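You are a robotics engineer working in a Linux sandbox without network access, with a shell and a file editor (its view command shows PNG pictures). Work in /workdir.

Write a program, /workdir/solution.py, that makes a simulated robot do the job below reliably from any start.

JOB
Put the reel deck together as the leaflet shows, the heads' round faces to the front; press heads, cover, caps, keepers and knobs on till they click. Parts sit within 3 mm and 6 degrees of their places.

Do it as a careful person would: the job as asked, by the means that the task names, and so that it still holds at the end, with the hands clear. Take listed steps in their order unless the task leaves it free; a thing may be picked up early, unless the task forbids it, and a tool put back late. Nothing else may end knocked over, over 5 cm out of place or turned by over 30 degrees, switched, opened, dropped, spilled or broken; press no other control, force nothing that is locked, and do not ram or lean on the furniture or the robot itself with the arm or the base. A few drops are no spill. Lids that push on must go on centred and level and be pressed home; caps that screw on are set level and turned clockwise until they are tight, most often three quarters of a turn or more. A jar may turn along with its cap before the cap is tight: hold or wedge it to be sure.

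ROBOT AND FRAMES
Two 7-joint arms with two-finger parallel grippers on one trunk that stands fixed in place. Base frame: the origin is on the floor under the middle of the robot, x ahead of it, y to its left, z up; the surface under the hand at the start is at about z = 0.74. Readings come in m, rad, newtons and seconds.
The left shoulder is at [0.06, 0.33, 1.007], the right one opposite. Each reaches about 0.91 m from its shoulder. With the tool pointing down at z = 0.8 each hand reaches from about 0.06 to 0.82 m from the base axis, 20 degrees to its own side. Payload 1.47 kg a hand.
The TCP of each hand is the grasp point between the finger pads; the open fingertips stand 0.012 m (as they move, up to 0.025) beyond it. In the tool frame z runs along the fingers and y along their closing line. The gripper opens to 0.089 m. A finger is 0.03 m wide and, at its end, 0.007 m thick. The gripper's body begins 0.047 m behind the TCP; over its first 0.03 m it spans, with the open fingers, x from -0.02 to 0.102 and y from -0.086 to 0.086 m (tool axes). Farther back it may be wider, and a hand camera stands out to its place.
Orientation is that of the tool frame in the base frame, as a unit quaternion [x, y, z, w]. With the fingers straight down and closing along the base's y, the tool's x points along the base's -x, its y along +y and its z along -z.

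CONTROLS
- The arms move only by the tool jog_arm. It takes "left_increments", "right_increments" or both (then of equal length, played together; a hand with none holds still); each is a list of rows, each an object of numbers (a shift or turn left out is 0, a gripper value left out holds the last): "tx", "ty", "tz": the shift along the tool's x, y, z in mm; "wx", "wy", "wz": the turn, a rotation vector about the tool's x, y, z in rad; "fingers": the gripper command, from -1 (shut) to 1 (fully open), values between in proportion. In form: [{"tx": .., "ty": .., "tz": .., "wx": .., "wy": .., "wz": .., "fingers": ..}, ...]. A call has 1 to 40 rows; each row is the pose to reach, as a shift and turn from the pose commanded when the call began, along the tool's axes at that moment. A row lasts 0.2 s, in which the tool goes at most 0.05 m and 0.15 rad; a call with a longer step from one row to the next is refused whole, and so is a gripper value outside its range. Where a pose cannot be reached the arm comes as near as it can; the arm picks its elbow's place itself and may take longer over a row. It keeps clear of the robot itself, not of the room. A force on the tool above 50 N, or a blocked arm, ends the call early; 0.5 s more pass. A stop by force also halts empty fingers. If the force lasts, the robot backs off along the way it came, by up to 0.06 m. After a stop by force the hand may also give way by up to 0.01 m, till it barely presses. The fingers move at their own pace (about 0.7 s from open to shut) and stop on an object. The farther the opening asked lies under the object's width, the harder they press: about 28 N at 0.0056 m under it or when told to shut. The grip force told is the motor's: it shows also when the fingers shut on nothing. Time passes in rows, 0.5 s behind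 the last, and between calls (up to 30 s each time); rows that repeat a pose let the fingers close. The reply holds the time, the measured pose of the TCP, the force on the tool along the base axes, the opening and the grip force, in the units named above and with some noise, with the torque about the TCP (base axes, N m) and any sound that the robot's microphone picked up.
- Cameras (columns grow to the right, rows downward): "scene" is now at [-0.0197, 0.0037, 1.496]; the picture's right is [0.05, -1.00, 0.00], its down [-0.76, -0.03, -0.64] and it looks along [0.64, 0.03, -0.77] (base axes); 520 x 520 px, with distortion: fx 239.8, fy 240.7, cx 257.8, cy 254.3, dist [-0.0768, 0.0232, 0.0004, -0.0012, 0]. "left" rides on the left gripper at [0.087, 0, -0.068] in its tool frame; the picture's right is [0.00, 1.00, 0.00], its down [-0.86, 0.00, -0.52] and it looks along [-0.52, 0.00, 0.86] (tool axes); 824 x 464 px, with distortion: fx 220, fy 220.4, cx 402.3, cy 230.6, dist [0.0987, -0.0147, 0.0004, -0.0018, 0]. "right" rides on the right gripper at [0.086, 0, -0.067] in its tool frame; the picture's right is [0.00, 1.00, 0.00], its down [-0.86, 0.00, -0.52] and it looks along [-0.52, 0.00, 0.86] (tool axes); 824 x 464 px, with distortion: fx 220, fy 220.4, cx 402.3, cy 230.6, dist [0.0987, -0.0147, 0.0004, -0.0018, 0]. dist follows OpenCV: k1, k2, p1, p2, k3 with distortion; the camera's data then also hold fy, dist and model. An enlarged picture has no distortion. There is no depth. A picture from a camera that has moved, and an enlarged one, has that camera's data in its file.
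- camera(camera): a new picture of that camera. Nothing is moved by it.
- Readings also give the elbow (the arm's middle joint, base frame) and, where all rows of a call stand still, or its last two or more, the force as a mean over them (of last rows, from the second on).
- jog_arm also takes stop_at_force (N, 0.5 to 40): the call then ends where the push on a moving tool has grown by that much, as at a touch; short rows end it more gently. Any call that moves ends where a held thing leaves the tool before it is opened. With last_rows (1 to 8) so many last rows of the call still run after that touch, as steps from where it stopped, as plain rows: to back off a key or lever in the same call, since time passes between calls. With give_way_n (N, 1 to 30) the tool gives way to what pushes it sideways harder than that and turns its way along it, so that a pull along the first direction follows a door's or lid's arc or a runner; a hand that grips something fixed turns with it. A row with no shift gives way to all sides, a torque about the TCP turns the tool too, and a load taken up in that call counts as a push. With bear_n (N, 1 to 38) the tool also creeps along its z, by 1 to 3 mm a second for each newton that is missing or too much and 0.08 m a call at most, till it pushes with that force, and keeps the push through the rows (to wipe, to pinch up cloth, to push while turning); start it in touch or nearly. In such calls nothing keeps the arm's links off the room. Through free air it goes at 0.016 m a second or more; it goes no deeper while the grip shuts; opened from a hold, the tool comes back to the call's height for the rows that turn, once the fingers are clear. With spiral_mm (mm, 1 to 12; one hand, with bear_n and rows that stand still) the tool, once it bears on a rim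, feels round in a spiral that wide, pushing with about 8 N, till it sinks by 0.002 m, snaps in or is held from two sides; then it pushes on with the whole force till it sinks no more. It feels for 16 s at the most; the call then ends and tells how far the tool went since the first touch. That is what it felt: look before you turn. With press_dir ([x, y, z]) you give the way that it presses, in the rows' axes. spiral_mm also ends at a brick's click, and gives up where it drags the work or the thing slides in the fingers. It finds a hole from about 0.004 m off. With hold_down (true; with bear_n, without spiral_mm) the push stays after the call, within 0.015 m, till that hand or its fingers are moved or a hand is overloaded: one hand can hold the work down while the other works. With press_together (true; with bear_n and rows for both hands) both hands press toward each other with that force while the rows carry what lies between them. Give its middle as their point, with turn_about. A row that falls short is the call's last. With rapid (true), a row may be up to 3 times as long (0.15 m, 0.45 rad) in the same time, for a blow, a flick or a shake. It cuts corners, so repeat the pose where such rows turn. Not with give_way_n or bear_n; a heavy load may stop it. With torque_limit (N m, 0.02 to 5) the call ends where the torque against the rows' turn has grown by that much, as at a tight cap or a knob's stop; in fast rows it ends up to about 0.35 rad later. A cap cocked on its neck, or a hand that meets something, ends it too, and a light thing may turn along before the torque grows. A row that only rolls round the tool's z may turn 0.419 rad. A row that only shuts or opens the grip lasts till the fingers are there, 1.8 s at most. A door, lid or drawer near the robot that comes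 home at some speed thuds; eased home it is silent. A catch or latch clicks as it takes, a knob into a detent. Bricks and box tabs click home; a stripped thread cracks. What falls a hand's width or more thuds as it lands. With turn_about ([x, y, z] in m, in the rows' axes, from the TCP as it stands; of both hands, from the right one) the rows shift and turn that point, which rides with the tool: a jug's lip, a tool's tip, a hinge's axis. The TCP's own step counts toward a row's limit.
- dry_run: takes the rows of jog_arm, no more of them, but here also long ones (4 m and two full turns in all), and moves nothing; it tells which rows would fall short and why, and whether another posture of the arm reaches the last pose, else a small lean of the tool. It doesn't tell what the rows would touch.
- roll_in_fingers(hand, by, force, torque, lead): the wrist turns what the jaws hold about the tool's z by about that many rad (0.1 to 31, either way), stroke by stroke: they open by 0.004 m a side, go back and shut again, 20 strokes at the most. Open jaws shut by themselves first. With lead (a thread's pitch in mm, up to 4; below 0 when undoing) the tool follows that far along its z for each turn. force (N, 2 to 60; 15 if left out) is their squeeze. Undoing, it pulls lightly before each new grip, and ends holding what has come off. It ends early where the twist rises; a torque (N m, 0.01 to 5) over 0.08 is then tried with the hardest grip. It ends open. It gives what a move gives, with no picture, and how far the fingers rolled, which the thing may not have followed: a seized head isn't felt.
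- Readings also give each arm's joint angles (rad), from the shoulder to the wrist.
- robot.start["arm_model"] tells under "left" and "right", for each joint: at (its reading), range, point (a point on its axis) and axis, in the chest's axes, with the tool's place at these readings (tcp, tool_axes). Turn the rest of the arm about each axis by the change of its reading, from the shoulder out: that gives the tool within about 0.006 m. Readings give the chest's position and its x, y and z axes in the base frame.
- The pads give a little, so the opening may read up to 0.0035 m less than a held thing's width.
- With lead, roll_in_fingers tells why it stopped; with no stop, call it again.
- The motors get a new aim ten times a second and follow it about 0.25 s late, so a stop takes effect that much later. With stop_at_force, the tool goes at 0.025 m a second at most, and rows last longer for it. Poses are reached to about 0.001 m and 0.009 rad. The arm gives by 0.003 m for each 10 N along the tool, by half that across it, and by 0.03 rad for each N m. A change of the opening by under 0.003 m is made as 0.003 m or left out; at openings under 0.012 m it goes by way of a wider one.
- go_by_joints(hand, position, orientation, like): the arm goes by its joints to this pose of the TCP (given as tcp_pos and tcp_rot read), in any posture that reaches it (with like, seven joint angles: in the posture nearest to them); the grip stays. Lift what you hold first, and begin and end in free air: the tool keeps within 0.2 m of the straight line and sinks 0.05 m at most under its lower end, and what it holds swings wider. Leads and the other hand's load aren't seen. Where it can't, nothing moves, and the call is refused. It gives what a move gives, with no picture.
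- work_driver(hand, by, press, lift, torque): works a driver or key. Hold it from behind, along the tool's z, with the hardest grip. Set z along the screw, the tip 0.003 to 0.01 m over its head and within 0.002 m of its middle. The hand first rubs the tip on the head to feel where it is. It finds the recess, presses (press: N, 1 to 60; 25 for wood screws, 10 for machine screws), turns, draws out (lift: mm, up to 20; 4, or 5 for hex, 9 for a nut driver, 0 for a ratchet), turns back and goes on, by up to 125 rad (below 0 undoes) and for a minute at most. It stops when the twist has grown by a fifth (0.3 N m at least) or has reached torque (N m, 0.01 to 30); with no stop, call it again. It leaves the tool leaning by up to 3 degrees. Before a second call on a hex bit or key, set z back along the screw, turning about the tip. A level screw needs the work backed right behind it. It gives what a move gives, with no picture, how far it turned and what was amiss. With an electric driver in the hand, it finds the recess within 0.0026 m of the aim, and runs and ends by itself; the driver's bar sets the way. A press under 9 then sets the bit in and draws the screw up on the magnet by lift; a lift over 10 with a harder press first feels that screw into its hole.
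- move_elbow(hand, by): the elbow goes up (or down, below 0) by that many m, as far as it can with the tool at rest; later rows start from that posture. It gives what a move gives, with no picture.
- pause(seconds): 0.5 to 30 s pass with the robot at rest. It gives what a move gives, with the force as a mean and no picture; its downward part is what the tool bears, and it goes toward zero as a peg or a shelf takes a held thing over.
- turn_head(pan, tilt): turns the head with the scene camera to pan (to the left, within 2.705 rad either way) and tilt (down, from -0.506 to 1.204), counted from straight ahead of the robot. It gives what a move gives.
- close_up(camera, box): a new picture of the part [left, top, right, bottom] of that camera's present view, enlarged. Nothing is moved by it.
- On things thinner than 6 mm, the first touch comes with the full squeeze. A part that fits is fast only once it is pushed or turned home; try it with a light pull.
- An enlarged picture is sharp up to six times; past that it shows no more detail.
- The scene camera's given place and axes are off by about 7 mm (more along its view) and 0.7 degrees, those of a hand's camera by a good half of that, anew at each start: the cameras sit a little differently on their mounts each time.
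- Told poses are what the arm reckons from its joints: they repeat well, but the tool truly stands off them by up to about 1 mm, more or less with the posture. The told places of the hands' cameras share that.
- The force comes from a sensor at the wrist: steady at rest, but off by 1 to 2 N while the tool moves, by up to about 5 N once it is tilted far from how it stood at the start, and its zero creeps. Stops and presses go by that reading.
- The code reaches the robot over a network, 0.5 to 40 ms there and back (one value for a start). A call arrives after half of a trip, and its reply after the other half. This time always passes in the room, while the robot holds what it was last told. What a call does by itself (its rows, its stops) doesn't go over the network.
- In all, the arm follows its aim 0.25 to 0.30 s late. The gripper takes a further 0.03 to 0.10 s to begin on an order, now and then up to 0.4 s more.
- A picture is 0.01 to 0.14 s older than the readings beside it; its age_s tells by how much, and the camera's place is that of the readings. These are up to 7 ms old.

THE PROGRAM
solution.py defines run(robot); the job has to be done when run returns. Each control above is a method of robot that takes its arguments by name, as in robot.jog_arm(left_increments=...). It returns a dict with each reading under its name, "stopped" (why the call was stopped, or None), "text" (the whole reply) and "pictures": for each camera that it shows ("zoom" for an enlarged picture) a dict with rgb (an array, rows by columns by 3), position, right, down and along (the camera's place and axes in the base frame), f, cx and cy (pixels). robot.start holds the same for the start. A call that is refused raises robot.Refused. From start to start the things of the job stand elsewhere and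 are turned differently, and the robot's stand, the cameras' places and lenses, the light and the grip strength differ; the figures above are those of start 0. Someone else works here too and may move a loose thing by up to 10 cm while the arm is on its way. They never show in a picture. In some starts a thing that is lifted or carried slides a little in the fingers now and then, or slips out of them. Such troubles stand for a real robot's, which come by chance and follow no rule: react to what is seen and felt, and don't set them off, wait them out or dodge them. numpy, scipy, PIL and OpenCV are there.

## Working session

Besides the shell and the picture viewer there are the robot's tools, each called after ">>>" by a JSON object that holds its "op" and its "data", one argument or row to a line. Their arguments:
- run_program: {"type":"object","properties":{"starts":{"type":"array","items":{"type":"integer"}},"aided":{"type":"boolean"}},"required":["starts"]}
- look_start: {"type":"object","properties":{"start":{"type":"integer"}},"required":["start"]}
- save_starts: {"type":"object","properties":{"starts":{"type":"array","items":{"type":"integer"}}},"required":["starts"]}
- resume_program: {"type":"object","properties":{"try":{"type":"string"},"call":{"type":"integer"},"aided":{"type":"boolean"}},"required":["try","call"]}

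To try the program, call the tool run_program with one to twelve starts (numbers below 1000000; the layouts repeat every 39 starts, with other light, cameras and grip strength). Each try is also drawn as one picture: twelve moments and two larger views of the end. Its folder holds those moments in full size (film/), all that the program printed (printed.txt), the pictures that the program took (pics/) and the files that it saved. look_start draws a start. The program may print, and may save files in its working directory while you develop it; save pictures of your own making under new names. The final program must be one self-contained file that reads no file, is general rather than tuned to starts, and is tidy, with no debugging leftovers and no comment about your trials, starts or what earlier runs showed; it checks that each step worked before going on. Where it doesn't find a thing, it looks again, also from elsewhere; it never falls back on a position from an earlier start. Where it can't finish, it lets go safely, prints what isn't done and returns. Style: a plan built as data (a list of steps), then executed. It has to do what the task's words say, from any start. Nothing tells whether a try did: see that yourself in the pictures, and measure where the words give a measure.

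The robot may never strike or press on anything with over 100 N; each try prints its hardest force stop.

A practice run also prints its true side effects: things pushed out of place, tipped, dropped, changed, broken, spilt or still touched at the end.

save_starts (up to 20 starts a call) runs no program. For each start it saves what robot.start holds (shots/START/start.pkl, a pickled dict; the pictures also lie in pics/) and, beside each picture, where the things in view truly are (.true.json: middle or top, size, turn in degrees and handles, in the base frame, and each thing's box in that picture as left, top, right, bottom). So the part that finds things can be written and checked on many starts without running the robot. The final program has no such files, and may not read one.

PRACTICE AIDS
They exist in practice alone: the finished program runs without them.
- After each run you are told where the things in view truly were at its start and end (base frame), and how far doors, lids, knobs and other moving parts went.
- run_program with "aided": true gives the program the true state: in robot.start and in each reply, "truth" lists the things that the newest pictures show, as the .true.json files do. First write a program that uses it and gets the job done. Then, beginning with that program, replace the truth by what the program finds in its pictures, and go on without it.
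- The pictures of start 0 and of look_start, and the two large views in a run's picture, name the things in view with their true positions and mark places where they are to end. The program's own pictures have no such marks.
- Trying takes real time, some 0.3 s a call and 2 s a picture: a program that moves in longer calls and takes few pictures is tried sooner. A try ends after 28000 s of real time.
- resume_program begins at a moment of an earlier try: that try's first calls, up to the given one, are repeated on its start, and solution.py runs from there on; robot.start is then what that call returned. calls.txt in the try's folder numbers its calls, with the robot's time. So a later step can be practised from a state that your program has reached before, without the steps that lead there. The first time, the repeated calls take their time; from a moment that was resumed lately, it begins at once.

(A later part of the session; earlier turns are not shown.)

```bash
cd /workdir && cat src/70_work.py
```

```text
# ---------------------------------------------------------------- doing the job

class Cornered(Setback):
    """The hands cannot get at a part."""


class Mover:
    """Takes the hands about over the bench; `load` is the part in the hand, at its pose in the tool's frame."""
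    HOVER = 19

    def __init__(self, rig):
        self.rig, self.arms, self.bench, self.load = rig, rig.arms, None, None

    def bulk(self, arm):
        """Points on the hand and on its load."""
        finger, body = hand_points(10 * int(arm.width / 10))
        points = [finger[::3], body]
        if self.load:
            points.append(apply(self.load.pose, self.load.part.shape.skin[::3]))
        return np.concatenate(points)

    def park(self, arm):
        if not arm.parked:
            self.cross(arm, arm.home)

    def travel(self, arm, goal, width=None):
        for other in self.arms:
            if other is not arm:
                self.park(other)
        if not (self.load and self.carry(arm, goal)):
            self.cross(arm, goal, width)

    def carry(self, arm, goal):
        """Takes the load gently and low over the bench, where a fall would do no harm; tells whether it could."""
        chain, start, relief = arm.chain, arm.aim, self.bench.relief().grown(12)
        relief.z = np.maximum(relief.z, TRAY + 13)
        (last,), (strain,) = chain.solve(goal)
        count = 2 + int(max(apart(start, goal)[0] / 20, np.degrees(np.abs(last - arm.joints).max()) / 6.5))
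        postures = np.linspace(arm.joints, last, count)
        way = chain.forward(postures)[0]
        way[:, :3, 3] = np.linspace(start, goal, count)[:, :3, 3]
        heights = maximum_filter1d(way[:, 2, 3] + self.HOVER - relief.under(way, self.bulk(arm)), 3)
        way[:, 2, 3] = np.minimum(np.maximum.accumulate(heights), np.maximum.accumulate(heights[::-1])[::-1])
        strains = chain.strain(*chain.refine(way, postures, 12))
        log('carry', count, way[:, 2, 3].round(), strains.max())  #D
        if max(strain, strains.max()) > 6:
            return False
        arm.jog(*way, goal, step=25)
        return arm.is_at(goal, 6)

    def cross(self, arm, goal, width=None):
        """Goes straight to a near pose, and else up, across by the joints at the lowest safe height, and down."""
        chain, start, points, relief = arm.chain, arm.aim, self.bulk(arm), self.bench.relief().grown(10)
        (last,), (strain,) = chain.solve(goal)
        if not np.isfinite(strain):
            raise Setback(f'the {arm.side} arm cannot reach where it should go')
        far, turned_by = apart(start, goal)
        if far < 130 and turned_by < 40 and np.abs(last - arm.joints).max() < 1:
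            if relief.under(between(start, goal, 8), points).min() > 4:
                return arm.jog(goal, width=width)
        up, over = (shift(z=max(0, 8 - relief.under([T], points)[0])) @ T for T in (start, goal))
        for back, level in product((0, 70, 140), np.arange(min(up[2, 3], over[2, 3]), 1130, 15)):
            leave, arrive = (shift(-back, 0, max(0, level - T[2, 3])) @ T for T in (up, over))
            if relief.under(between(up, leave, 6) + between(over, arrive, 6), points).min() < 6:
                continue
            ends, miss = chain.refine(np.array([leave, arrive]), [arm.joints, last])
            if miss.max() < 1 and ends[:, 3].min() > 0.5:
                if relief.under(chain.sweep(*ends), points).min() > 20:
                    if apart(start, leave)[0] > 1 or width is not None:
                        arm.jog(up, leave, width=width)
                    arm.swing_to(ends[1])
                    return arm.jog(over, goal) if apart(arrive, goal)[0] > 1 else None
        raise Setback(f'the {arm.side} hand has no free way')

    def view(self, arm, points, distance, tilt=20, yaw=None, width=None):
        """A picture of the points by a hand's camera, from as near to this tilt and yaw as is free."""
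        point, relief = np.mean(points, axis=0), self.bench.relief().grown(11)
        yaws, tilts = np.array(list(product(range(0, 360, 15), range(-20, 61, 10)))).T
        hands = np.array([arm.facing(point, distance, tool(*way)) for way in zip(yaws, tilts)])
        off_yaw = np.abs((yaws - (heading(arm.pose[:, 0]) if yaw is None else yaw) + 180) % 360 - 180)
        cost = arm.ease(hands, relief) + np.abs(tilts - tilt) / 20 + off_yaw / (300 if yaw is None else 30)
        cost[relief.under(hands, self.bulk(arm)) < 25] = np.inf
        sight = point + np.linspace(0.2, 1, 20)[:, None] * ((hands @ arm.mount)[:, None, :3, 3] - point)
        cost += 3 * (sight[..., 2] < relief.at(sight)).any(1)
        if not np.isfinite(cost.min()):
            raise Setback(f'the {arm.side} hand cannot look there')
        self.travel(arm, hands[cost.argmin()], width)
        return arm.look(points)


class Scout(Mover):
    """Finds the deck and the parts, and learns how the cameras sit on their mounts."""
    HEAD_TURNS = ((0, 0.85), (0.25, 0.95), (-0.25, 0.95))
    DECK_VIEWS = ((100, 10), (50, 40), (-20, 25), (-90, 10), (-160, 5))
    DECK_PATCHES = [(x, y, 0) for y in (170, 57, -57, -170) for x in (-72, 72)]

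    def overview(self, points):
        return self.rig.scene.take(Camera.told(self.rig.scene.lens), points)

    def tile_views(self):
        return [self.overview(tile + np.c_[oblong(250, 290), np.zeros(4)]) for tile in self.bench.tiles]

    def see_deck(self):
        """A wide picture of the table, and the deck's pose in it."""
        for head in (None, *self.HEAD_TURNS):
            if head:
                self.rig.call('turn_head', pan=head[0], tilt=head[1])
                self.rig.scene.lens = self.rig.call('camera', camera='scene')['pictures']['scene']
            wide = self.overview(np.c_[oblong(520, 760, (650, 0)), [DECK_TOP] * 4])
            deck = find_deck(wide)
            if deck is not None:
                return wide, deck
        raise Setback('the deck is not to be seen')

    def calibrate(self, arm):
        """Finds the deck in views from all round, and the first time also how the hand's camera sits."""
        deck, camera = self.bench.deck, arm.camera
        corners = apply(deck, np.c_[oblong(200, 290, (-15, 0)), np.zeros(4)])
        pictures = [self.view(arm, corners, 250, tilt, arm.sign * yaw) for yaw, tilt in self.DECK_VIEWS]
        if not camera.calibrated:
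            camera.white = plate_colour(pictures, deck)
        for picture in pictures:
            picture.behind(self.bench.mounted(deck), deck[:3, 3], 200).white = np.float32(camera.white)
        deck = shift(*deck[:2, 3], DECK_TOP) @ turn(z=heading(deck[:, 0]))
        sigma = np.r_[np.repeat([6, 1], 3) * (0.01 if camera.calibrated else 1), 20, 20, 0.02, 0.03, 0.03, 2]
        fix, deck, support = align(pictures, deck, camera.fix, sigma)
        log('deck', pz(deck))  #D
        if support < 0.3:
            raise Setback(f'the {arm.side} camera does not make out the deck')
        camera.fix, camera.calibrated, arm.deck, self.bench.deck = fix, True, deck, deck

    def prepare(self):
        for arm in self.arms:
            if self.bench:
                self.park(arm)
            else:
                arm.swing_to(arm.chain.solve(arm.home)[0][0])
        wide, deck = self.see_deck()
        self.bench, scene = Bench(deck), self.rig.scene
        scene.white = plate_colour([wide], deck)
        tiles = self.tile_views()
        self.bench.find_furniture(wide, tiles)
        for arm in self.arms:
            self.calibrate(arm)
        central, deck = [wide, *tiles[2:8]], self.bench.deck
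        sigma = (7, 7, 10, 1, 1, 1)
        fix, _, _ = align([wide], deck, scene.fix, np.r_[sigma, [0.01] * 6])
        x, support = fit(lambda x: [(picture, picture.told @ moved(fix, x), DECK, deck) for picture in central],
                         sigma, (3, 2, 1.5, 1, 1))
        log('scene', pz(moved(fix, x)), support)  #D
        if support > 0.3:
            scene.fix = moved(fix, x)
        for picture in (wide, *tiles):
            picture.pose = picture.told @ scene.fix
        self.bench.find_furniture(wide, tiles)
        self.survey(tiles)

    def survey(self, tiles=None):
        """Finds all parts that are not mounted yet with the scene camera."""
        bench = self.bench
        if not tiles:
            for arm in self.arms:
                self.park(arm)
            tiles = self.tile_views()
            if any(arm.deck is None for arm in self.arms):
                with suppress(Setback):
                    deck = self.see_deck()[1]
                    bench.deck = deck @ turn(z=180 * (deck[:3, 0] @ bench.deck[:3, 0] < 0))
            for arm in self.arms:
                if arm.deck is None:
                    self.calibrate(arm)
        bench.survey(tiles)
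        for picture, tile in zip(tiles, bench.tiles):
            bench.find_rails(picture, tile, 270)
        log('survey', pz(bench.deck), *['\n      %s %.2f t%d %s' % (t.part.name, t.score, t.tilt, t.middle.round()) for t in bench.loose])  #D

    def leads(self, part):
        """Places where a part may be: where it seemed to be, then on and around the deck, then all over the table."""
        bench = self.bench
        yield from [thing for thing in bench.loose if thing.part is part and not thing.sure]
        patches = apply(bench.deck, self.DECK_PATCHES)
        for centres, radius, seek in ((patches, 95, bench.traces), (bench.tiles, 160, bench.spots)):
            finds = []
            for centre in centres:
                with suppress(Setback):
                    arm, centre = self.arms[int(centre[1] < bench.middle[1])], np.r_[centre[:2], bench.floor(centre)]
                    picture = self.view(arm, around(centre, radius), 130 + radius, 30)
                    finds += bench.finds(picture, part, seek(picture, part, centre, radius)[:8])
            log('comb', *['%.2f t%d %s' % (t.score, t.tilt, t.middle.round()) for t in bench.assign(finds, [part] * 4)])  #D
            yield from bench.assign(finds, [part] * 4)

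    def comb(self, part):
        """Follows leads with the hands' cameras while a part is lacking."""
        bench, leads = self.bench, self.leads(part)
        while bench.lacks(part) and (thing := next(leads, None)):
            bench.loose += [thing] * (thing not in bench.loose)
            try:
                self.study(thing)
            except Setback:
                bench.loose.remove(thing)

    def locate(self, step):
        """The loose parts that would do for a step: the surest ones, the nearest first."""
        things = [thing for thing in self.bench.loose if thing.part is step.part]
        if not things:
            raise Setback(f'no {step.part.name} is to be seen')
        things = [thing for thing in things if thing.sure] or things
        return sorted(things, key=lambda thing: np.linalg.norm(thing.middle - apply(self.bench.deck, step.seat)))

    def study(self, thing):
        """Looks at a loose part from close by and enters how it lies; gives the pictures."""
        bench, part = self.bench, thing.part
        side = thing.middle[1] - bench.middle[1] + sum(100 * arm.sign for arm in self.arms if not arm.parked)
        arm, radius = self.arms[int(side < 0)], max(70, part.shape.radius + 25)
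        aim = thing
        bench.doubted.append(thing)
        for _ in range(2):
            pictures = [self.view(arm, around(aim.middle, radius), 120 + radius, width=part.width + 2 * GAP)]
            guesses = [guess for guess in bench.recognise(pictures[0], thing, aim, radius) if guess.score > 0.45]
            log('guesses', *['%.2f/%d' % (g.score, g.tilt) for g in guesses])  #D
            if not guesses or np.linalg.norm(guesses[0].middle - aim.middle) < radius - part.shape.radius - 5:
                break
            aim = guesses[0]
        if guesses:
            first = guesses[0]
            if first.tilt > 7 or not bench.on_flat(first):
                end_on = heading(first.pose[:, 2]) if part in HEADS and first.tilt > 45 else None
                points = around(first.middle, part.shape.radius + 25)
                pictures.append(self.view(arm, points, 110 + radius, -10, end_on))
                if bench.on_deck(first.middle):
                    guesses = [bench.sound(*pictures, thing, guess) for guess in guesses]
            found = bench.refine(pictures, thing, guesses)
            rivals = [other for kind in (HEADS, REELS) if part in kind for other in kind]
            log('study', found.score, found.tilt, found.middle, found.middle - thing.middle, np.array([rated(pictures, r, found.pose).score for r in rivals]), truth(self.rig, part, found.pose))  #D
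            bars = [0.5 if thing.sure else 0.6] + [rated(pictures, rival, found.pose).score - 0.03 for rival in rivals]
            if found.score > max(bars) and not bench.clashes(found):
                thing.pose, thing.score = bench.levelled(found).pose, found.score
                bench.update_near(pictures[0], thing, radius)
                bench.doubted.pop()
                return pictures
        raise Setback(f'the {part.name} is not where it was seen')


class Fitter(Scout):
    """Picks the parts up, turns them over where needed, and mounts them."""
    SETBACKS, STOPS, SPIRALS = 12, 12, (2.5, 3.5, 5)

    def __init__(self, rig):
        super().__init__(rig)
        self.move, self.grip, self.spot = None, 0., None

    def hand_at(self, pose, rise=0.):
        """The tool's pose that has the load so far over a pose."""
        return shift(z=rise) @ pose @ inv(self.load.pose)

    def height_over(self, pose):
        return (self.move.arm.pose - self.hand_at(pose))[2, 3]

    def holding(self):
        return self.load is not None and self.move.arm.width > 5

    def check_load(self):
        if abs(self.move.arm.width - self.grip) > 3:
            raise Setback(f'the {self.load.part.name} is no longer held as it was')

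    def sticks(self, rise):
        """Draws the load up with care; tells whether something held it back."""
        arm = self.move.arm
        arm.jog(shift(z=0.5) @ arm.pose)
        return arm.feel_to(shift(z=rise) @ arm.aim, 6, step=2)

    def is_caught(self):
        """Whether the load is held from both sides, as it is on a pin or in a socket."""
        arm, middle = self.move.arm, self.move.arm.aim
        for side in (1, -1):
            met = arm.feel_to(middle @ shift(y=4.5 * side), 4, step=0.75)
            arm.jog(middle)
            if not met:
                return False
        return True

    def approach(self, thing, choose, shake):
        """Brings a hand over a part, till a last look bears the chosen move out; gives it and the way out."""
        part, pictures = thing.part, self.study(thing)
        for _ in range(3):
            planner = partial(Planner, self.bench, self.arms, thing, shake)
            move = choose(planner(GAP)) or choose(planner(GAP / 2))
            if not move and part.shape.radius < 25:
                move = planner(GAP / 2, endwise=True).aside()
            if not move:
                dump(self.bench, thing)  #D
                raise Cornered(f'there is no way to take the {part.name} to its place')
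            arm, grasp = move.arm, move.start @ move.hold
            log('plan', arm.side, desc(grasp), '->', desc(move.end @ move.hold), 'hold', move.hold[:3, 3], 'lift', move.lift, move.mounts)  #D
            tips = apply(grasp, hand_points(part.width)[0])
            rise = apply(thing.pose, part.shape.skin)[:, 2].max() - tips[:, 2].min()
            back = unit(UP - grasp[2, 1] * grasp[:3, 1])
            self.travel(arm, shift(*back * (rise + 18)) @ grasp, move.opening)
            picture = arm.look(around(thing.middle, part.shape.radius + 12))
            pictures = [p for p in pictures if p.camera is arm.camera] + [picture]
            seen = self.bench.refine(pictures, thing, [Thing(part, move.start)])
            log('hover', rated([picture], part, seen.pose).score, seen.tilt, seen.middle - thing.middle, pz(self.bench.levelled(seen).pose @ inv(move.start))[3:])  #D
            if rated([picture], part, seen.pose).score < 0.3:
                pictures = self.study(thing)
                continue
            thing.pose = self.bench.levelled(seen).pose
            far, turned_by = apart(thing.pose @ shift(z=part.height / 2), move.start @ shift(z=part.height / 2))
            if far < 2.5 and turned_by < 5:
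                return move._replace(start=thing.pose), back * (rise + 3)
        raise Setback(f'the {part.name} is not seen clearly')

    def pick(self, thing, choose, shake):
        self.move, clear = self.approach(thing, choose, shake)
        arm, part, hold, grasp = self.move.arm, thing.part, self.move.hold, self.move.start @ self.move.hold
        arm.reach(shift(*clear) @ grasp)
        if arm.feel_to(grasp, 5, step=3) and apart(arm.pose, grasp)[0] > 1.5:
            raise Setback(f'the fingers met something on their way to the {part.name}')
        log('at grasp', arm.pose[:3, 3] - grasp[:3, 3])  #D
        arm.jog(width=0)
        self.load, self.grip = Thing(part, inv(arm.pose) @ self.move.start), arm.width
        self.load.pose[1, 3] = inv(hold)[1, 3]
        if not -3.7 < arm.width - span(part, inv(hold))[1] < (3.4 if part is COVER else 2):
            self.bench.doubted += [thing] * (not self.holding())
            self.let_go()
            raise Setback(f'the {part.name} is not properly between the fingers')
        self.bench.loose.remove(thing)
        if not self.bench.on_deck(thing.middle):
            arm.jog(shift(*clear) @ arm.aim, step=12)
        elif self.sticks(clear[2]):
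            self.bench.doubted.append(thing)
            self.let_go()
            raise Setback(f'the {part.name} does not come off the deck')

    def take(self, thing, step, shake):
        """Picks a part up for a step; if it is cornered, shoves it free or else picks up a neighbour."""
        try:
            self.pick(thing, lambda planner: planner.best(step), shake)
        except Cornered:
            stroke = Planner(self.bench, self.arms, thing, shake).shove()
            if stroke:
                self.sweep(stroke)
                raise
            others = [other for other in self.bench.loose if other is not thing]
            gaps = [np.linalg.norm(other.middle - thing.middle) - other.part.shape.radius for other in others]
            if min(gaps, default=np.inf) > thing.part.shape.radius + 60:
                raise
            self.pick(others[np.argmin(gaps + 15 * shake * np.random.rand(len(gaps)))], Planner.aside, shake)

    def sweep(self, stroke):
        """Makes a light stroke with the shut fingers."""
        arm, start, end, _ = stroke
        log('shove', arm.side, desc(start), desc(end))  #D
        self.travel(arm, shift(z=30) @ start, 0)
        if not arm.feel_to(start, 4, step=3):
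            arm.feel_to(end, 6, step=3)
        arm.jog(shift(z=30) @ arm.aim, step=10)

    def see_load(self, also):
        """Enters how the load sits in the fingers; gives the picture, which shows some other points too."""
        arm, part = self.move.arm, self.load.part
        skin = apply(arm.pose @ self.load.pose, part.shape.skin)
        picture = arm.look(np.r_[also, skin, skin - self.HOVER * UP, around(skin.mean(0), 28)])
        self.check_load()
        pose = in_fingers(picture, part, picture.hand @ self.load.pose)
        log('held', pz(self.load.pose), truth(self.rig, part, pose))  #D
        self.load.pose = inv(picture.hand) @ pose
        picture.own.append((part.shape, pose))
        return picture

    def see_seat(self, picture, step):
        """The deck's pose as a picture shows it at the pin or socket of a step."""
        arm, top = self.move.arm, shift(*step.seat[:2], step.entry)
        pin = arm.deck @ top
        picture.behind(self.bench.mounted(arm.deck), pin[:3, 3], 150)
        log('edges', len(picture.outline(DECK, arm.deck)[0]))  #D
        if len(picture.outline(DECK, arm.deck)[0]) < 40:
            return arm.deck
        x, support = fit(lambda x: [(picture, picture.pose, DECK, moved(pin, x) @ inv(top))],
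                         (1.5, 1.5, 1.5, 0.4, 0.4, 0.4), (2.5, 1.5, 1, 0.6, 0.4, 0.4))
        seen, = picture.on_level(picture.project(pin[:3, 3] + x[:3]), pin[2, 3])
        log('seat', seen - pin[:3, 3], x, support)  #D
        if support < 0.2:
            arm.deck = None
            raise Setback('the deck is not where it was seen')
        return placed(pin, seen) @ inv(top)

    def let_go(self):
        """Opens the fingers, wide where there is room, and draws them off."""
        arm, part, width = self.move.arm, self.load.part, int(self.grip + 1)
        roomy = self.bench.relief().grown(5).under([arm.pose], hand_points(width, 3 * GAP)[0])[0] > -2
        arm.jog(width=width + (6 if roomy else 2) * GAP, rest=1)
        self.load = None
        arm.jog(shift(z=part.height + 12) @ arm.aim, step=10)

    def set_down(self, pose, lift=0.):
        """Leaves the load on the table at a pose, lowered till it touches unless the hand has to stay higher."""
        arm, part = self.move.arm, self.load.part
        self.travel(arm, self.hand_at(pose, lift + self.HOVER))
        arm.feel_to(self.hand_at(pose, lift - 0.5 if lift > 0.5 else -4), 4, step=1.3)
        log('set down', arm.pose[:3, 3] - self.hand_at(pose)[:3, 3])  #D
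        thing = Thing(part, arm.pose @ self.load.pose)
        self.let_go()
        self.bench.loose.append(thing)

    def line_up(self, step):
        """Holds the load a little over its pin or socket; gives the pose in which it will be seated."""
        arm, rise = self.move.arm, step.entry - step.seat[2] + self.HOVER
        seat = arm.deck @ self.spot
        for _ in range(3):
            self.travel(arm, self.hand_at(seat, rise))
            picture = self.see_load(around(seat[:3, 3], max(45, step.part.shape.radius + 15)))
            seat = self.see_seat(picture, step) @ self.spot
            if np.linalg.norm((arm.pose - self.hand_at(seat))[:2, 3]) < 4 and self.height_over(seat) > rise - 15:
                break
        arm.reach(self.hand_at(seat, min(rise, self.height_over(seat))))
        return seat

    def thread(self, step):
        """Threads the load on, feeling round for the way where it doesn't go at once; gives its height."""
        arm, part, entry, clicks = self.move.arm, step.part, step.entry - step.seat[2], self.rig.clicks
        low = self.move.lift if self.move.lift > 0.5 else -1
        threaded = (entry + max(low, 4 if part in HEADS else 1)) / 2

        def is_deep():
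            return self.height_over(seat) < (threaded if self.holding() else entry - 3)

        for spiral in self.SPIRALS:
            seat = self.line_up(step)
            if not arm.feel_to(self.hand_at(seat, entry + 4), 4, step=3):
                arm.feel_to(self.hand_at(seat, low), 4)
            log('foot', arm.pose[:3, 3] - self.hand_at(seat)[:3, 3])  #D
            if self.holding() and self.rig.clicks == clicks and not is_deep():
                arm.press(18 if part.clicks else 10, spiral_mm=spiral)
                log('spiralled', arm.pose[:3, 3] - self.hand_at(seat)[:3, 3])  #D
            true_to_line = np.linalg.norm((arm.pose - self.hand_at(seat))[:2, 3]) < spiral + 2
            if self.rig.clicks > clicks or is_deep() and true_to_line and part is not COVER:
                return self.height_over(seat)
            self.check_load()
            if self.is_caught() or self.sticks(max(entry + self.HOVER - self.height_over(seat), 10)):
                log('caught')  #D
                return self.height_over(seat)
        arm.deck = None
        raise Setback(f'the {part.name} does not go on')

    def push(self, step, risen):
        """Presses on a part with the lowest spot of the fingertips; gives its height over its seat."""
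        arm, part = self.move.arm, step.part
        width, slope = 0 if part.clicks else 12, arm.aim[2, 0]
        tip = apply(placed(arm.aim, 0), [-15 * np.sign(slope) * (abs(slope) > 0.08), 0, fingertip(width)])
        home = placed(arm.aim, apply(arm.deck, step.seat) + UP * part.height - tip)
        arm.jog(shift(z=8) @ arm.aim, width=width)
        arm.reach(shift(z=np.clip(risen, 0, step.entry - step.seat[2]) + 5) @ home)
        if arm.feel_to(shift(z=-4) @ home, 4):
            arm.press(35 if part.clicks else 10)
        risen = (arm.pose - home)[2, 3]
        arm.jog(shift(z=15) @ arm.pose)
        log('proud', risen, self.rig.clicks)  #D
        return risen

    def drive_home(self, step, risen):
        """Pushes on a part that sits on its pin or socket, till it clicks or is felt to be home."""
        clicks = self.rig.clicks
        for _ in range(3):
            risen = self.push(step, risen)
            if self.rig.clicks > clicks or abs(risen) < (0.6 if step.part.clicks else 1.8):
                return
        if risen < -1.8:
            self.spot = None
        if abs(risen) > 1.8:
            self.move.arm.deck = None
            raise Setback(f'the {step.part.name} does not go home')

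    def mount(self, step):
        """Puts the load on its seat, and makes sure by the click or by touch that it is home."""
        arm, part, clicks = self.move.arm, step.part, self.rig.clicks
        self.spot = inv(self.bench.deck) @ self.move.end
        risen = self.thread(step)
        if part.clicks and self.rig.clicks == clicks and self.holding():
            arm.press(20, give_way_n=4)
            log('pressed', self.height_over(arm.deck @ self.spot), self.rig.clicks - clicks)  #D
        self.let_go()
        if not (self.rig.clicks > clicks if part.clicks else abs(risen) < 1.8):
            self.drive_home(step, risen)

    def left_on_pin(self, step):
        """Whether a part sits on its pin or socket although its mounting went wrong; if so, it is driven home."""
        arm, part, entry = self.move.arm, step.part, step.entry - step.seat[2]
        seat = arm.deck @ self.spot
        picture = self.view(arm, around(seat[:3, 3] + UP * entry, part.shape.radius + 35), 150 + part.shape.radius)
        picture.behind(self.bench.mounted(arm.deck), seat[:3, 3], 60)
        _, pose = search(picture.coarse(seat[:3, 3], 0.7), part.shape, [seat], np.arange(entry)[:, None] * UP)[0]
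        pose, support = fit_pose([picture], part.shape, pose, sigma=(0.7, 0.7, 1, 2, 2, 2))
        found = rated([picture], part, pose)
        log('on pin', found.score, support, (found.pose - seat)[:3, 3])  #D
        if found.score + 0.6 * support < 0.7:
            self.spot = None
            return False
        self.bench.loose = [thing for thing in self.bench.loose if not thing.overlaps(found)]
        self.travel(arm, shift(z=entry + part.height + 15) @ seat @ self.move.hold)
        self.drive_home(step, (found.pose - seat)[2, 3])
        return True

    def recover(self):
        """Puts back what is still held, and gets the hand clear."""
        if self.holding():
            with suppress(Setback):
                if not self.sticks(20):
                    self.set_down(self.move.start)
        if self.load:
            self.let_go()

    def carry_out(self, step):
        """Does one step of the plan; after a setback it looks the table over anew and tries again."""
        setbacks, stale, self.spot = 0, False, None
        for _ in range(self.SETBACKS + self.STOPS):
            try:
                if stale:
                    self.survey()
                    if self.spot is not None and self.left_on_pin(step):
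                        return
                    self.comb(step.part)
                stale, things = False, self.locate(step)
                self.take(things[setbacks // 3 % len(things)], step, 0.7 * np.clip(setbacks - 1, 0, 3))
                if self.move.mounts:
                    return self.mount(step)
                self.set_down(self.move.end, self.move.lift)
            except Setback as setback:
                log('SETBACK', setback)  #D
                setbacks, stale = setbacks + 1, True
                with suppress(Setback):
                    self.recover()
                if setbacks == self.SETBACKS:
                    raise
        raise Setback(f'the {step.part.name} does not come to lie so that it can be mounted')

    def finish(self):
        for action in (self.recover, *(partial(self.park, arm) for arm in self.arms if self.bench)):
            with suppress(Setback):
                action()


def run(robot):
    fitter, to_do = Fitter(Rig(robot)), list(PLAN)
    try:
        try:
            fitter.prepare()
        except Setback:
            fitter.prepare()
        while to_do:
            log('=====', to_do[0].part.name, to_do[0].seat, 'cpu %.0f' % time.process_time())  #D
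            fitter.carry_out(to_do[0])
            fitter.bench.done.append(to_do.pop(0))
    except Setback as setback:
        print(f'Stopped: {setback}. Not mounted: {", ".join(step.part.name for step in to_do)}.')
    else:
        print('The reel deck is put together.')
    fitter.finish()
```

```bash
cd /workdir && cat src/50_bench.py
```

```text
# ---------------------------------------------------------------- finding parts in pictures

class Thing:
    """A part at a pose, and how well the pictures bore that out."""

    def __init__(self, part, pose, score=1.):
        self.part, self.pose, self.score = part, pose, score

    @property
    def middle(self):
        return apply(self.pose, UP * self.part.height / 2)

    @property
    def tilt(self):
        return min(angle(self.pose[:3, 2], UP * side) for side in ((1, -1) if self.part in REVERSIBLE else (1,)))

    @property
    def sure(self):
        return self.score > 0.56

    @property
    def on_bevel(self):
        return self.part in HEADS and np.abs(self.pose[2, :2]).min() > 0.42

    def lookalikes(self):
        """The thing itself, and turned in the ways that are easily taken for it."""
        part = self.part
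        spins = range(45, 360, 45) if self.tilt > 45 else range(90, 360, 90)
        turns = [turn(z=a) for a in spins if part in HEADS] + [turn(x=180)] * (part in (CAP, KEEPER, KNOB))
        return [self] + [Thing(part, self.pose @ shift(z=part.height / 2) @ T @ shift(z=-part.height / 2)) for T in turns]

    def overlaps(self, other):
        return np.linalg.norm((self.middle - other.middle)[:2]) < 0.4 * (self.part.width + other.part.width)


def rests(part):
    """The ways in which a part may stand, lean or lie, as turns."""
    if part.round:
        tilts = (0, 10, 22) if part in REELS else (0, 15, 30, 180) if part is PLATTER else (0, 30, 90, 150, 180)
        return [turn(z=a) @ turn(y=tilt) for tilt in tilts for a in range(0, 360, {0: 360, 90: 20}.get(tilt % 180, 45))]
    if part is COVER:
        return [turn(z=a) @ turn(y=tilt) for tilt in (0, 55, -55) for a in range(0, 180, 10 if tilt else 5)]
    downs = [np.eye(4), turn(x=180)] + [turn(y=-90) @ turn(z=a) for a in HEAD_FLATS]
    return [turn(z=a) @ down for down in downs for a in range(0, 360, 15)]


def props(part):
    """The ways in which a part may be propped up on something after a fall, as turns."""
    tilts = (15, 30, 45, 60, 75) + (() if part in REELS else (110, 130))
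    spins = (0,) if part.round else range(0, 180 if part is COVER else 360, 45)
    return [turn(z=a) @ turn(y=tilt) @ turn(z=spin)
            for a, tilt, spin in product(range(0, 360, 10 if part is COVER else 20), tilts, spins)]


def set_on(part, axes, point):
    """The pose with these axes whose middle is over a point and whose lowest spot is level with it."""
    middle = axes[:3, 2] * part.height / 2
    return placed(axes, point - [middle[0], middle[1], (part.shape.skin @ axes[2, :3]).min()])


def blobs(picture, part, scale):
    """Pixels at which a patch of the part's paints and size shows, the clearest first."""
    share = picture.paints({'hub'} if part in REELS else set(part.shape.paint) - {'any', 'brass'})
    sigma = 0.33 * scale * (60 if part is COVER else part.width)
    stands_out = cv2.GaussianBlur(share, (0, 0), sigma) - cv2.GaussianBlur(share, (0, 0), 2 * sigma)
    peak = stands_out == cv2.dilate(stands_out, np.ones((2 * int(sigma) + 3,) * 2, np.uint8))
    v, u = np.nonzero(peak & (stands_out > 0.1))
    return np.c_[u, v][np.argsort(-stands_out[v, u])]


def agreement(picture, part, pose, stands_out=True):
    """How well a picture shows the part at a pose: its edges and paints, in the open, with no more of them around."""
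    picture, shape = picture.coarse(pose[:3, 3], 0.4), part.shape
    points = apply(pose, shape.point[shape.seen_edges(apply(inv(pose), picture.pose[:3, 3]))])
    corners = cv2.convexHull(np.float32(picture.project(points)))[:, 0]
    hull = np.concatenate([corners + t * (np.roll(corners, 1, 0) - corners) for t in (0, 0.33, 0.67)])
    ring = hull + unit(hull - hull.mean(0)) * 3.5 * picture.scale(pose[:3, 3])
    paints, counts = np.unique(shape.paint[shape.paint != 'any'], return_counts=True)
    spill = picture.at(picture.paint(paints[counts.argmax()]), ring).mean() if stands_out and part not in REELS else 0
    return picture.match(shape, pose, samples=300)[0] * (1 - 0.4 * spill) * (0.7 + 0.3 * picture.shows(points).mean())


def rated(pictures, part, pose):
    thing = Thing(part, pose)
    stands_out = part not in PALE or thing.middle[2] < DECK_TOP
    thing.score = np.mean([agreement(picture, part, pose, stands_out) for picture in pictures])
    thing.score *= 1 if thing.tilt < 10 else 0.96
    return thing


def examine(picture, part, point, keep=4, spread_up=0.1, ways=rests):
    """The likeliest ways in which the part rests near a point of the ground, as far as one picture tells."""
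    grain = 2.5 if part.shape.radius > 40 else 1.
    offsets = grid(30 if part is COVER else 5 + 0.15 * part.width, 1.4 * grain)
    poses = [set_on(part, axes, point) for axes in ways(part)]
    found = [fit_pose([picture], part.shape, pose, np.array([2, 1.5, 1, 0.7]) * grain, (3, 3, spread_up, 12, 12, 12))[0]
             for score, pose in search(picture.coarse(point, grain), part.shape, poses, offsets, keep) if score > 0.35]
    return sorted((rated([picture], part, pose) for pose in found), key=lambda thing: -thing.score)


def in_fingers(picture, part, pose):
    """The pose of a held part that was last known at a pose; since then it may have slid down and tipped."""
    across, middle = picture.hand[:3, 1], apply(pose, UP * part.height / 2)
    down = unit(across[2] * across - UP)
    ways, reaches = np.array([down, np.cross(across, down), across]), (2, 1.5, 1, 0.6, 0.4, 0.4)

    def slid(x):
        return shift(*middle + x[:3] @ ways) @ turn(*x[3] * across) @ shift(*-middle) @ pose

    def oddness(x):
        return np.abs(x) @ (0.002, 0.02, 0, 0.004)

    rough, guesses = picture.coarse(middle, 0.7), []
    for tipped in np.arange(-4, 5) * min(6, 150 / part.shape.radius):
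        slides = np.array(list(product(range(-3, 21), range(-7, 8), [0.], [tipped])))
        scores = rough.match(part.shape, slid(slides[0] * (0, 0, 0, 1)), slides[:, :3] @ ways) - oddness(slides)
        guesses.append((scores.max(), slides[scores.argmax()]))
    finds = [(fit_pose([picture], part.shape, pose, reaches, (2, 2, 0.15, 0.8, 0.8, 2))[0], 0.08)]
    for _, guess in sorted(guesses, key=lambda guess: -guess[0])[:3]:
        change, _ = fit(lambda x: [(picture, picture.pose, part.shape, slid(guess + x))], (2, 0.6, 0.7, 2), reaches)
        finds.append((slid(guess + change), -oddness(guess + change)))
    gains = [agreement(picture, part, T) + bonus for T, bonus in finds]  #D
    log('load', *['%.2f%s%d' % (g, (apply(T, UP * part.height / 2) - middle).round(1).tolist(), turn_of(T @ inv(pose)) @ across) for g, (T, _) in zip(gains, finds)], 'SLID' * int(np.argmax(gains) > 0))  #D
    return max(finds, key=lambda find: agreement(picture, part, find[0]) + find[1])[0]


def plate_colour(pictures, deck):
    spots = apply(deck, grid(95, 10))
    return np.median(np.concatenate([p.read(p.rgb, spots[p.shows(spots)]) for p in pictures]), axis=0)


def find_deck(picture):
    """The deck's pose in a wide picture of the table, or None."""
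    pixels = picture.rgb.reshape(-1, 3)
    picture.white = np.float32(np.median(pixels[pixels.min(1) >= np.percentile(pixels.min(1), 90)], axis=0))
    middle = np.array([650, 0, DECK_TOP])
    poses = [shift(*middle) @ turn(z=a) for a in range(0, 180, 4)]
    _, case = search(picture.coarse(middle, 5), CASE, poses, grid(240, 6))[0]
    case, _ = fit_pose([picture], CASE, case, (8, 6, 4, 3, 2), (10, 10, 0.1, 0.1, 0.1, 5))
    ways = [fit_pose([picture], DECK, case @ turn(z=a), (4, 3, 2, 2), (5, 5, 0.1, 0.1, 0.1, 2))[0] for a in (0, 180)]
    scores = [picture.match(DECK, pose, samples=600)[0] for pose in ways]
    return ways[np.argmax(scores)] if max(scores) > 0.42 else None


def seek_deck(picture, deck):
    """Where a picture shows the deck that was expected near a pose."""
    ray = deck[:3, 3] - picture.pose[:3, 3]
    poses = [shift(*farther * ray) @ deck @ turn(z=a) for farther in np.linspace(-0.1, 0.1, 11) for a in (-2, 0, 2)]
    return search(picture.coarse(deck[:3, 3], 2), DECK, poses, grid(60, 2), samples=150)[0][1]


def align(pictures, deck, fix, sigma):
    """The camera's pose in its told one and the deck's pose that suit all the views, and how well they do."""
    def misses(x):
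        views = [picture.pixels(apply(inv(picture.told @ moved(fix, x)) @ moved(deck, x[6:]), marks))
                 for picture in pictures]
        return np.r_[x / sigma, ((np.array(views) - goals) / scales[:, None, None]).ravel() / 2]

    x, marks = np.zeros(12), np.array(list(product((-90, 0, 60), (-120, 0, 120), (0, 30))))
    scales = np.array([picture.scale(deck[:3, 3]) for picture in pictures])
    poses = [seek_deck(picture, deck) for picture in pictures]
    for reach in (4, 4, 3, 2):
        reaches, play = np.geomspace(reach, 0.5, 8), np.repeat([reach, reach / 4], 3)
        poses, supports = zip(*[fit_pose([picture], DECK, pose, reaches, play) for picture, pose in zip(pictures, poses)])
        goals = [picture.project(apply(pose, marks)) for picture, pose in zip(pictures, poses)]
        x = least_squares(misses, x, loss='cauchy' if x.any() else 'soft_l1').x
        for picture in pictures:
            picture.pose = picture.told @ moved(fix, x)
        poses = [moved(deck, x[6:])] * len(pictures)
    log('cal', pictures[0].camera.name, x, np.array(supports), 2 * misses(x)[12:].std())  #D
    return moved(fix, x), moved(deck, x[6:]), np.mean(supports)


# ---------------------------------------------------------------- the bench

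ORIGIN = shift(600, 0, DECK_TOP)


class Relief:
    """Heights over the table, on a grid."""
    CELL, CORNER, SIZE = 1.5, np.float32([150, -900]), (640, 1200)

    def __init__(self, z=TABLE):
        self.z = np.full(self.SIZE, z, np.float32)

    def cells(self, points):
        return np.clip((points[..., :2] - self.CORNER) / self.CELL + 0.5, 0, np.float32(self.SIZE) - 1).astype(np.int32)

    def points(self, mask, z):
        return np.c_[np.argwhere(mask) * self.CELL + self.CORNER, np.full(np.count_nonzero(mask), z)]

    def at(self, points):
        cells = self.cells(points)
        return self.z[cells[..., 0], cells[..., 1]]

    def add(self, points):
        """Raises the ground under the hull of the points to the highest of them."""
        cells = self.cells(points)
        (a, b), (c, d) = cells.min(0), cells.max(0) + 1
        block = np.zeros((c - a, d - b), np.float32)
        hull = cv2.convexHull((cells - (a, b))[:, ::-1].astype(np.int32))
        cv2.fillConvexPoly(block, hull, float(points[:, 2].max()))
        self.z[a:c, b:d] = np.maximum(self.z[a:c, b:d], block)
        return self

    def grown(self, margin):
        size = 2 * int(round(margin / self.CELL)) + 1
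        return Relief(cv2.dilate(self.z, cv2.getStructuringElement(cv2.MORPH_ELLIPSE, (size, size))))

    def under(self, poses, points):
        """For each pose, how far the lowest of the points that ride on it stays over the ground."""
        poses, points = np.float32(poses), np.float32(points)
        return np.concatenate([np.zeros(0)] + [
            (world[..., 2] - self.at(world)).min(1) for some in np.array_split(poses, 1 + len(poses) // 500)
            for world in [points @ some[:, :3, :3].transpose(0, 2, 1) + some[:, None, :3, 3]]])


def level_patch(length, width, at):
    """The cells of an oblong on the table."""
    return Relief(0).add(np.c_[oblong(length, width, at[:2]), np.ones(4)]).z > 0


def depths(mask):
    """How deep each cell lies in a mask."""
    return Relief(cv2.distanceTransform(np.uint8(mask), cv2.DIST_L2, 5) * Relief.CELL)


@cache
def deck_tops(steps):
    """The heights of a deck that stands at ORIGIN, with the parts of these steps on it and without its pins."""
    relief = Relief()
    for shape, seat in [(CASE, (0, 0, 0))] + [(step.part.shape, step.seat) for step in steps]:
        for solid in shape.solids:
            relief.add(apply(ORIGIN, solid + seat))
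    return relief


class Bench:
    """What is known of the table: the deck, the trays, the leaflet, and the loose and the mounted parts."""
    FRONT, BACK, SIDE = -212, 300, 600

    def __init__(self, deck):
        self.deck, self.loose, self.done, self.doubted = deck, [], [], []
        self.ground, self.rails = Relief(), Relief()
        self.middle = np.r_[deck[:2, 3] - [30, 0], TRAY]
        self.leaflet = shift(*self.middle + [205, 0, TABLE - TRAY]) @ turn(y=-74)
        self.tiles = self.middle + [(x, y, 0) for y in (460, 230, 0, -230, -460) for x in (-85, 150)]

    def wanted(self):
        return [step.part for step in PLAN[len(self.done):]]

    def lacks(self, part):
        """Whether more of a part are wanted than have been found for sure."""
        return self.wanted().count(part) > sum(thing.part is part and thing.sure for thing in self.loose)

    def mounted(self, deck):
        return [(step.part.shape, deck @ shift(*step.seat)) for step in self.done]

    def known(self, but=None):
        """The deck and all parts but one, as (shape, pose)."""
        return ([(CASE, self.deck), (DECK, self.deck)] + self.mounted(self.deck)
                + [(thing.part.shape, thing.pose) for thing in self.loose if thing is not but])

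    def relief(self, but=None):
        relief = Relief(np.maximum(self.ground.z, self.rails.z))
        for shape, pose in self.known(but):
            for solid in shape.solids:
                relief.add(apply(pose, solid))
        for rise in range(0, 306, 25):
            edge = apply(self.leaflet, [(rise, -204, 8), (rise, 204, 8)])
            relief.add(np.r_[edge, edge + [200, 0, 25]])
        return relief

    def on_deck(self, points):
        return (np.abs(apply(inv(self.deck), points)[..., :2]) < (110, 150)).all(-1)

    def on_table(self, points):
        """Which points are over the table, and not behind the leaflet."""
        (x, y, _), (_, across, off) = (points - self.middle).T, apply(inv(self.leaflet), points).T
        return (x > self.FRONT) & (x < self.BACK) & (np.abs(y) < self.SIDE) & ((np.abs(across) > 208) | (off > 6))

    def floor(self, points):
        """The height of the table, tray, plate or broad mounted part under points."""
        broad = [step for step in self.done if step.part.shape.radius > 25 and step.part not in self.wanted()]
        tops = deck_tops(tuple(broad))
        return np.maximum(self.ground.at(points), tops.at(apply(ORIGIN @ inv(self.deck), points)))

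    def clashes(self, thing):
        """Whether a thing would reach into the deck's pins and sockets or into a mounted part."""
        skin = apply(thing.pose, thing.part.shape.skin[::3])
        solids = [(DECK, self.deck)] + self.mounted(self.deck)
        return np.any([shape.encloses(apply(inv(pose), skin), 1) for shape, pose in solids], axis=0).mean() > 0.04

    def foot(self, thing):
        return np.r_[thing.middle[:2], self.floor(thing.middle)]

    def painted(self, picture, paint, mask, z):
        """In which cells of a mask a paint shows at a height, and which cells the picture shows at all."""
        points = self.ground.points(mask, z)
        there, seen = np.zeros((2, *Relief.SIZE), np.uint8)
        seen[mask] = picture.shows(points)
        there[mask] = picture.read(picture.paint(paint), points) > 0.5
        return cv2.morphologyEx(there & seen, cv2.MORPH_OPEN, np.ones((3, 3))), seen > 0

    def find_furniture(self, wide, pictures):
        """Enters the trays by their red mats, and the leaflet that stands behind them."""
        mats = np.max([self.painted(picture, 'mat', level_patch(240, 280, tile), TRAY)[0]
                       for picture, tile in zip(pictures, self.tiles)], axis=0)
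        _, label, stats, _ = cv2.connectedComponentsWithStats(mats)
        self.ground, trays = Relief(), []
        for k in 1 + np.argsort(-stats[1:, cv2.CC_STAT_AREA])[:2]:
            middle, size, slant = cv2.minAreaRect(np.float32(self.ground.points(label == k, 0)[:, :2]))
            trays.append(np.c_[cv2.boxPoints((middle, np.add(size, 12), slant)), [TRAY] * 4])
            self.ground.add(trays[-1])
        if len(trays) == 2:
            self.middle = np.mean(trays, axis=(0, 1))
        foot = self.middle + [205, 0, TABLE - TRAY]
        poses = [shift(*foot) @ turn(z=a) @ turn(y=-74) for a in range(-6, 7, 2)]
        rough = wide.behind([(CASE, self.deck)], foot, 400).coarse(foot, 3)
        _, self.leaflet = search(rough, LEAFLET, poses, grid(70, 3) * [0.15, 1, 0])[0]
        wide.hidden_by = []

    def find_rails(self, picture, centre, size):
        """Enters the wooden rails that a picture shows on the trays."""
        inside = (cv2.erode(self.ground.z, np.ones((19, 19))) > TABLE) & level_patch(size, size, centre)
        there, seen = self.painted(picture.behind(self.known(), centre, size), 'wood', inside, TRAY + 10)
        self.rails.z[seen] = np.where(there[seen], TRAY + 10, TABLE)

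    def spots(self, picture, part, centre, radius, but=None):
        """Points of the ground near a centre on which the part may lie, by the patches of its paints."""
        rough = picture.behind(self.known(but), centre, radius).coarse(centre, 1.5)
        pixels, rise = blobs(rough, part, rough.scale(centre))[:40], 0.6 * part.height
        points = rough.on_level(pixels, TRAY + rise)
        points = np.where(self.ground.at(points)[:, None] < TRAY, rough.on_level(pixels, TABLE + rise), points)
        levels = [] if part in PALE else np.unique(np.maximum(self.floor(self.deck[:3, 3] + grid(150, 5)), DECK_TOP))
        points = np.stack([points] + [rough.on_level(pixels, level + rise) for level in levels], 1).reshape(-1, 3)
        points = points[np.abs(self.floor(points) + rise - points[:, 2] - 4.5) < 5.5]
        near = np.linalg.norm((points - centre)[:, :2], axis=1) < radius
        return points[near & self.on_table(points) & rough.shows(points)] - UP * rise

    def traces(self, picture, part, centre, radius):
        """Points of the ground near a centre on which the part may lie, by its outline."""
        rough, known, found = picture.coarse(centre, 1.2), self.known(), []
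        for patch in centre + grid(radius, 36):
            points = patch + grid(26, 2)
            points[:, 2] = self.floor(points)
            middles = points + UP * part.height / 2
            points = points[self.on_table(middles) & rough.behind(known, points.mean(0), 80).shows(middles)]
            if len(points):
                middle, rough.hidden_by = points.mean(0), []
                poses = [set_on(part, axes, middle) for axes in rests(part)[::3 if part in HEADS else 1]]
                found += search(rough, part.shape, poses, points - middle, samples=40)
        return [self.foot(Thing(part, pose)) for _, pose in sorted(found, key=lambda find: -find[0])]

    def finds(self, picture, part, points):
        """The likeliest way in which the part rests at each of the points, marked down where that seems odd."""
        known, taken, finds = self.known(), Relief(), []
        for thing in self.loose:
            taken.add(apply(thing.pose, thing.part.shape.point))
        for point in points:
            finds += examine(picture.behind(known, point, part.shape.radius), part, point, 3)[:1]
        for thing in finds:
            thing.score -= 0.25 * (taken.at(around(thing.middle, 3)).max() > TABLE)
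            thing.score -= 0.15 * sum(other.part is part and other.overlaps(thing) for other in self.doubted)
            if self.on_deck(thing.middle):
                thing.score -= 0.25 if self.clashes(thing) else 0.1
        return finds

    def survey(self, pictures):
        """Finds the wanted parts anew in pictures of the tiles: the large ones first, then the small."""
        former, self.loose = self.loose, []
        for large in (True, False):
            parts, finds = [part for part in self.wanted() if (part.shape.radius > 25) == large], []
            for (k, picture), part in product(enumerate(pictures), [part for part in KIT if part in parts]):
                points = np.array([self.foot(thing) for thing in former if thing.part is part]).reshape(-1, 3)
                points = np.r_[points, self.spots(picture, part, self.tiles[k], 230)]
                far = np.linalg.norm(points[:, None, :2] - self.tiles[:, :2], axis=2)
                finds += self.finds(picture, part, points[far[:, k] < far.min(1) + 20][:10])
            self.loose += self.assign(finds, parts)

    @staticmethod
    def assign(finds, parts):
        """Shares the finds out among the parts, at most one to a place; the best come first."""
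        places = []
        for thing in sorted(finds, key=lambda thing: -thing.score):
            place = next((place for place in places if place[0].overlaps(thing)), None)
            if place:
                place.append(thing)
            else:
                places.append([thing])
        table = [[next((thing for thing in place if thing.part is part), None) for part in parts] for place in places]
        gain = [max(thing.score - 0.38, 0) if thing else 0 for row in table for thing in row]
        gain = np.reshape(gain, (len(places), len(parts)))
        return [table[i][j] for i, j in zip(*linear_sum_assignment(gain, maximize=True)) if gain[i, j] > 0]

    def recognise(self, picture, thing, guess, radius):
        """The likeliest poses of a loose part in a close picture of where it is guessed to be."""
        def best(points, ways):
            finds = [find for point in points
                     for find in examine(picture.behind(known, point, part.shape.radius), part, point, 6, 4, ways)]
            return sorted(finds, key=lambda find: 0.001 * np.linalg.norm(find.middle - guess.middle) - find.score)

        part, known = thing.part, self.known(but=thing)
        finds = best([self.foot(guess), *self.spots(picture, part, guess.middle, radius, thing)[:3]], rests)
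        finds = [find for find in finds if find.overlaps(finds[0])][:6]
        if not finds or finds[0].score < 0.75:
            finds += best([self.foot(find) for find in [guess] + finds[:1]], props)[:4]
        return sorted(finds, key=lambda find: -find.score)

    def sound(self, first, second, thing, guess):
        """The guess, moved along the line of sight of the first picture to where the second one shows it."""
        ray = unit(first.pose[:3, 3] - guess.middle)
        rough = second.behind(self.known(but=thing), guess.middle, 60).coarse(guess.middle, 1)
        steps = np.arange(-6, 25.)
        scores = rough.match(guess.part.shape, guess.pose, steps[:, None] * ray) - 0.004 * np.abs(steps)
        return Thing(guess.part, shift(*steps[scores.argmax()] * ray) @ guess.pose, guess.score)

    def refine(self, pictures, thing, guesses):
        """The best of the guesses at a loose part, once fitted to all the pictures."""
        part, finds = thing.part, []
        for picture in pictures:
            picture.behind(self.known(but=thing), guesses[0].middle, part.shape.radius)
        for guess in guesses[0].lookalikes() + guesses[1:]:
            pose, support = fit_pose(pictures, part.shape, guess.pose, (3, 2, 1.5, 1, 0.6, 0.4, 0.4), (4, 4, 5, 12, 12, 12))
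            finds.append((rated(pictures, part, pose), support))
        return max(finds, key=lambda find: find[0].score + 0.6 * find[1])[0]

    def on_flat(self, thing):
        """Whether there is no step in the ground under a thing's foot or right beside it."""
        skin = apply(thing.pose, thing.part.shape.skin)
        heights = self.floor(skin[skin[:, 2] < skin[:, 2].min() + 11, None] + grid(4, 4))
        return heights.min() == heights.max() < DECK_TOP

    def levelled(self, thing):
        """The thing set square on the ground, if it nearly is so."""
        part, pose = thing.part, thing.pose
        axes = [UP, -UP] + [turn(z=a)[:3, 0] for a in HEAD_FLATS if part in HEADS]
        axis = max((pose[:3, :3] @ axis for axis in axes), key=lambda axis: axis[2])
        if angle(axis, UP) < (7 if self.on_flat(thing) else 2.5):
            pose = placed(swing(axis, UP) @ pose, thing.middle) @ shift(z=-part.height / 2)
        afloat = apply(pose, part.shape.skin)[:, 2].min() - self.floor(thing.middle)
        if -3 < afloat < (0 if part in HEADS and thing.tilt < 45 else 3):
            pose = shift(z=-afloat) @ pose
        return Thing(part, pose, thing.score)

    def update_near(self, picture, thing, radius):
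        """Enters more exactly what a close picture shows around a thing."""
        for other in self.loose:
            if other is not thing and picture.shows(other.middle[None], 30)[0]:
                picture.behind(self.known(but=other), other.middle, other.part.shape.radius)
                finds = examine(picture, other.part, self.foot(other), 3, 2)
                if finds and finds[0].score > 0.55:
                    other.pose = self.levelled(finds[0]).pose
        self.find_rails(picture, thing.middle, 2 * radius)
```

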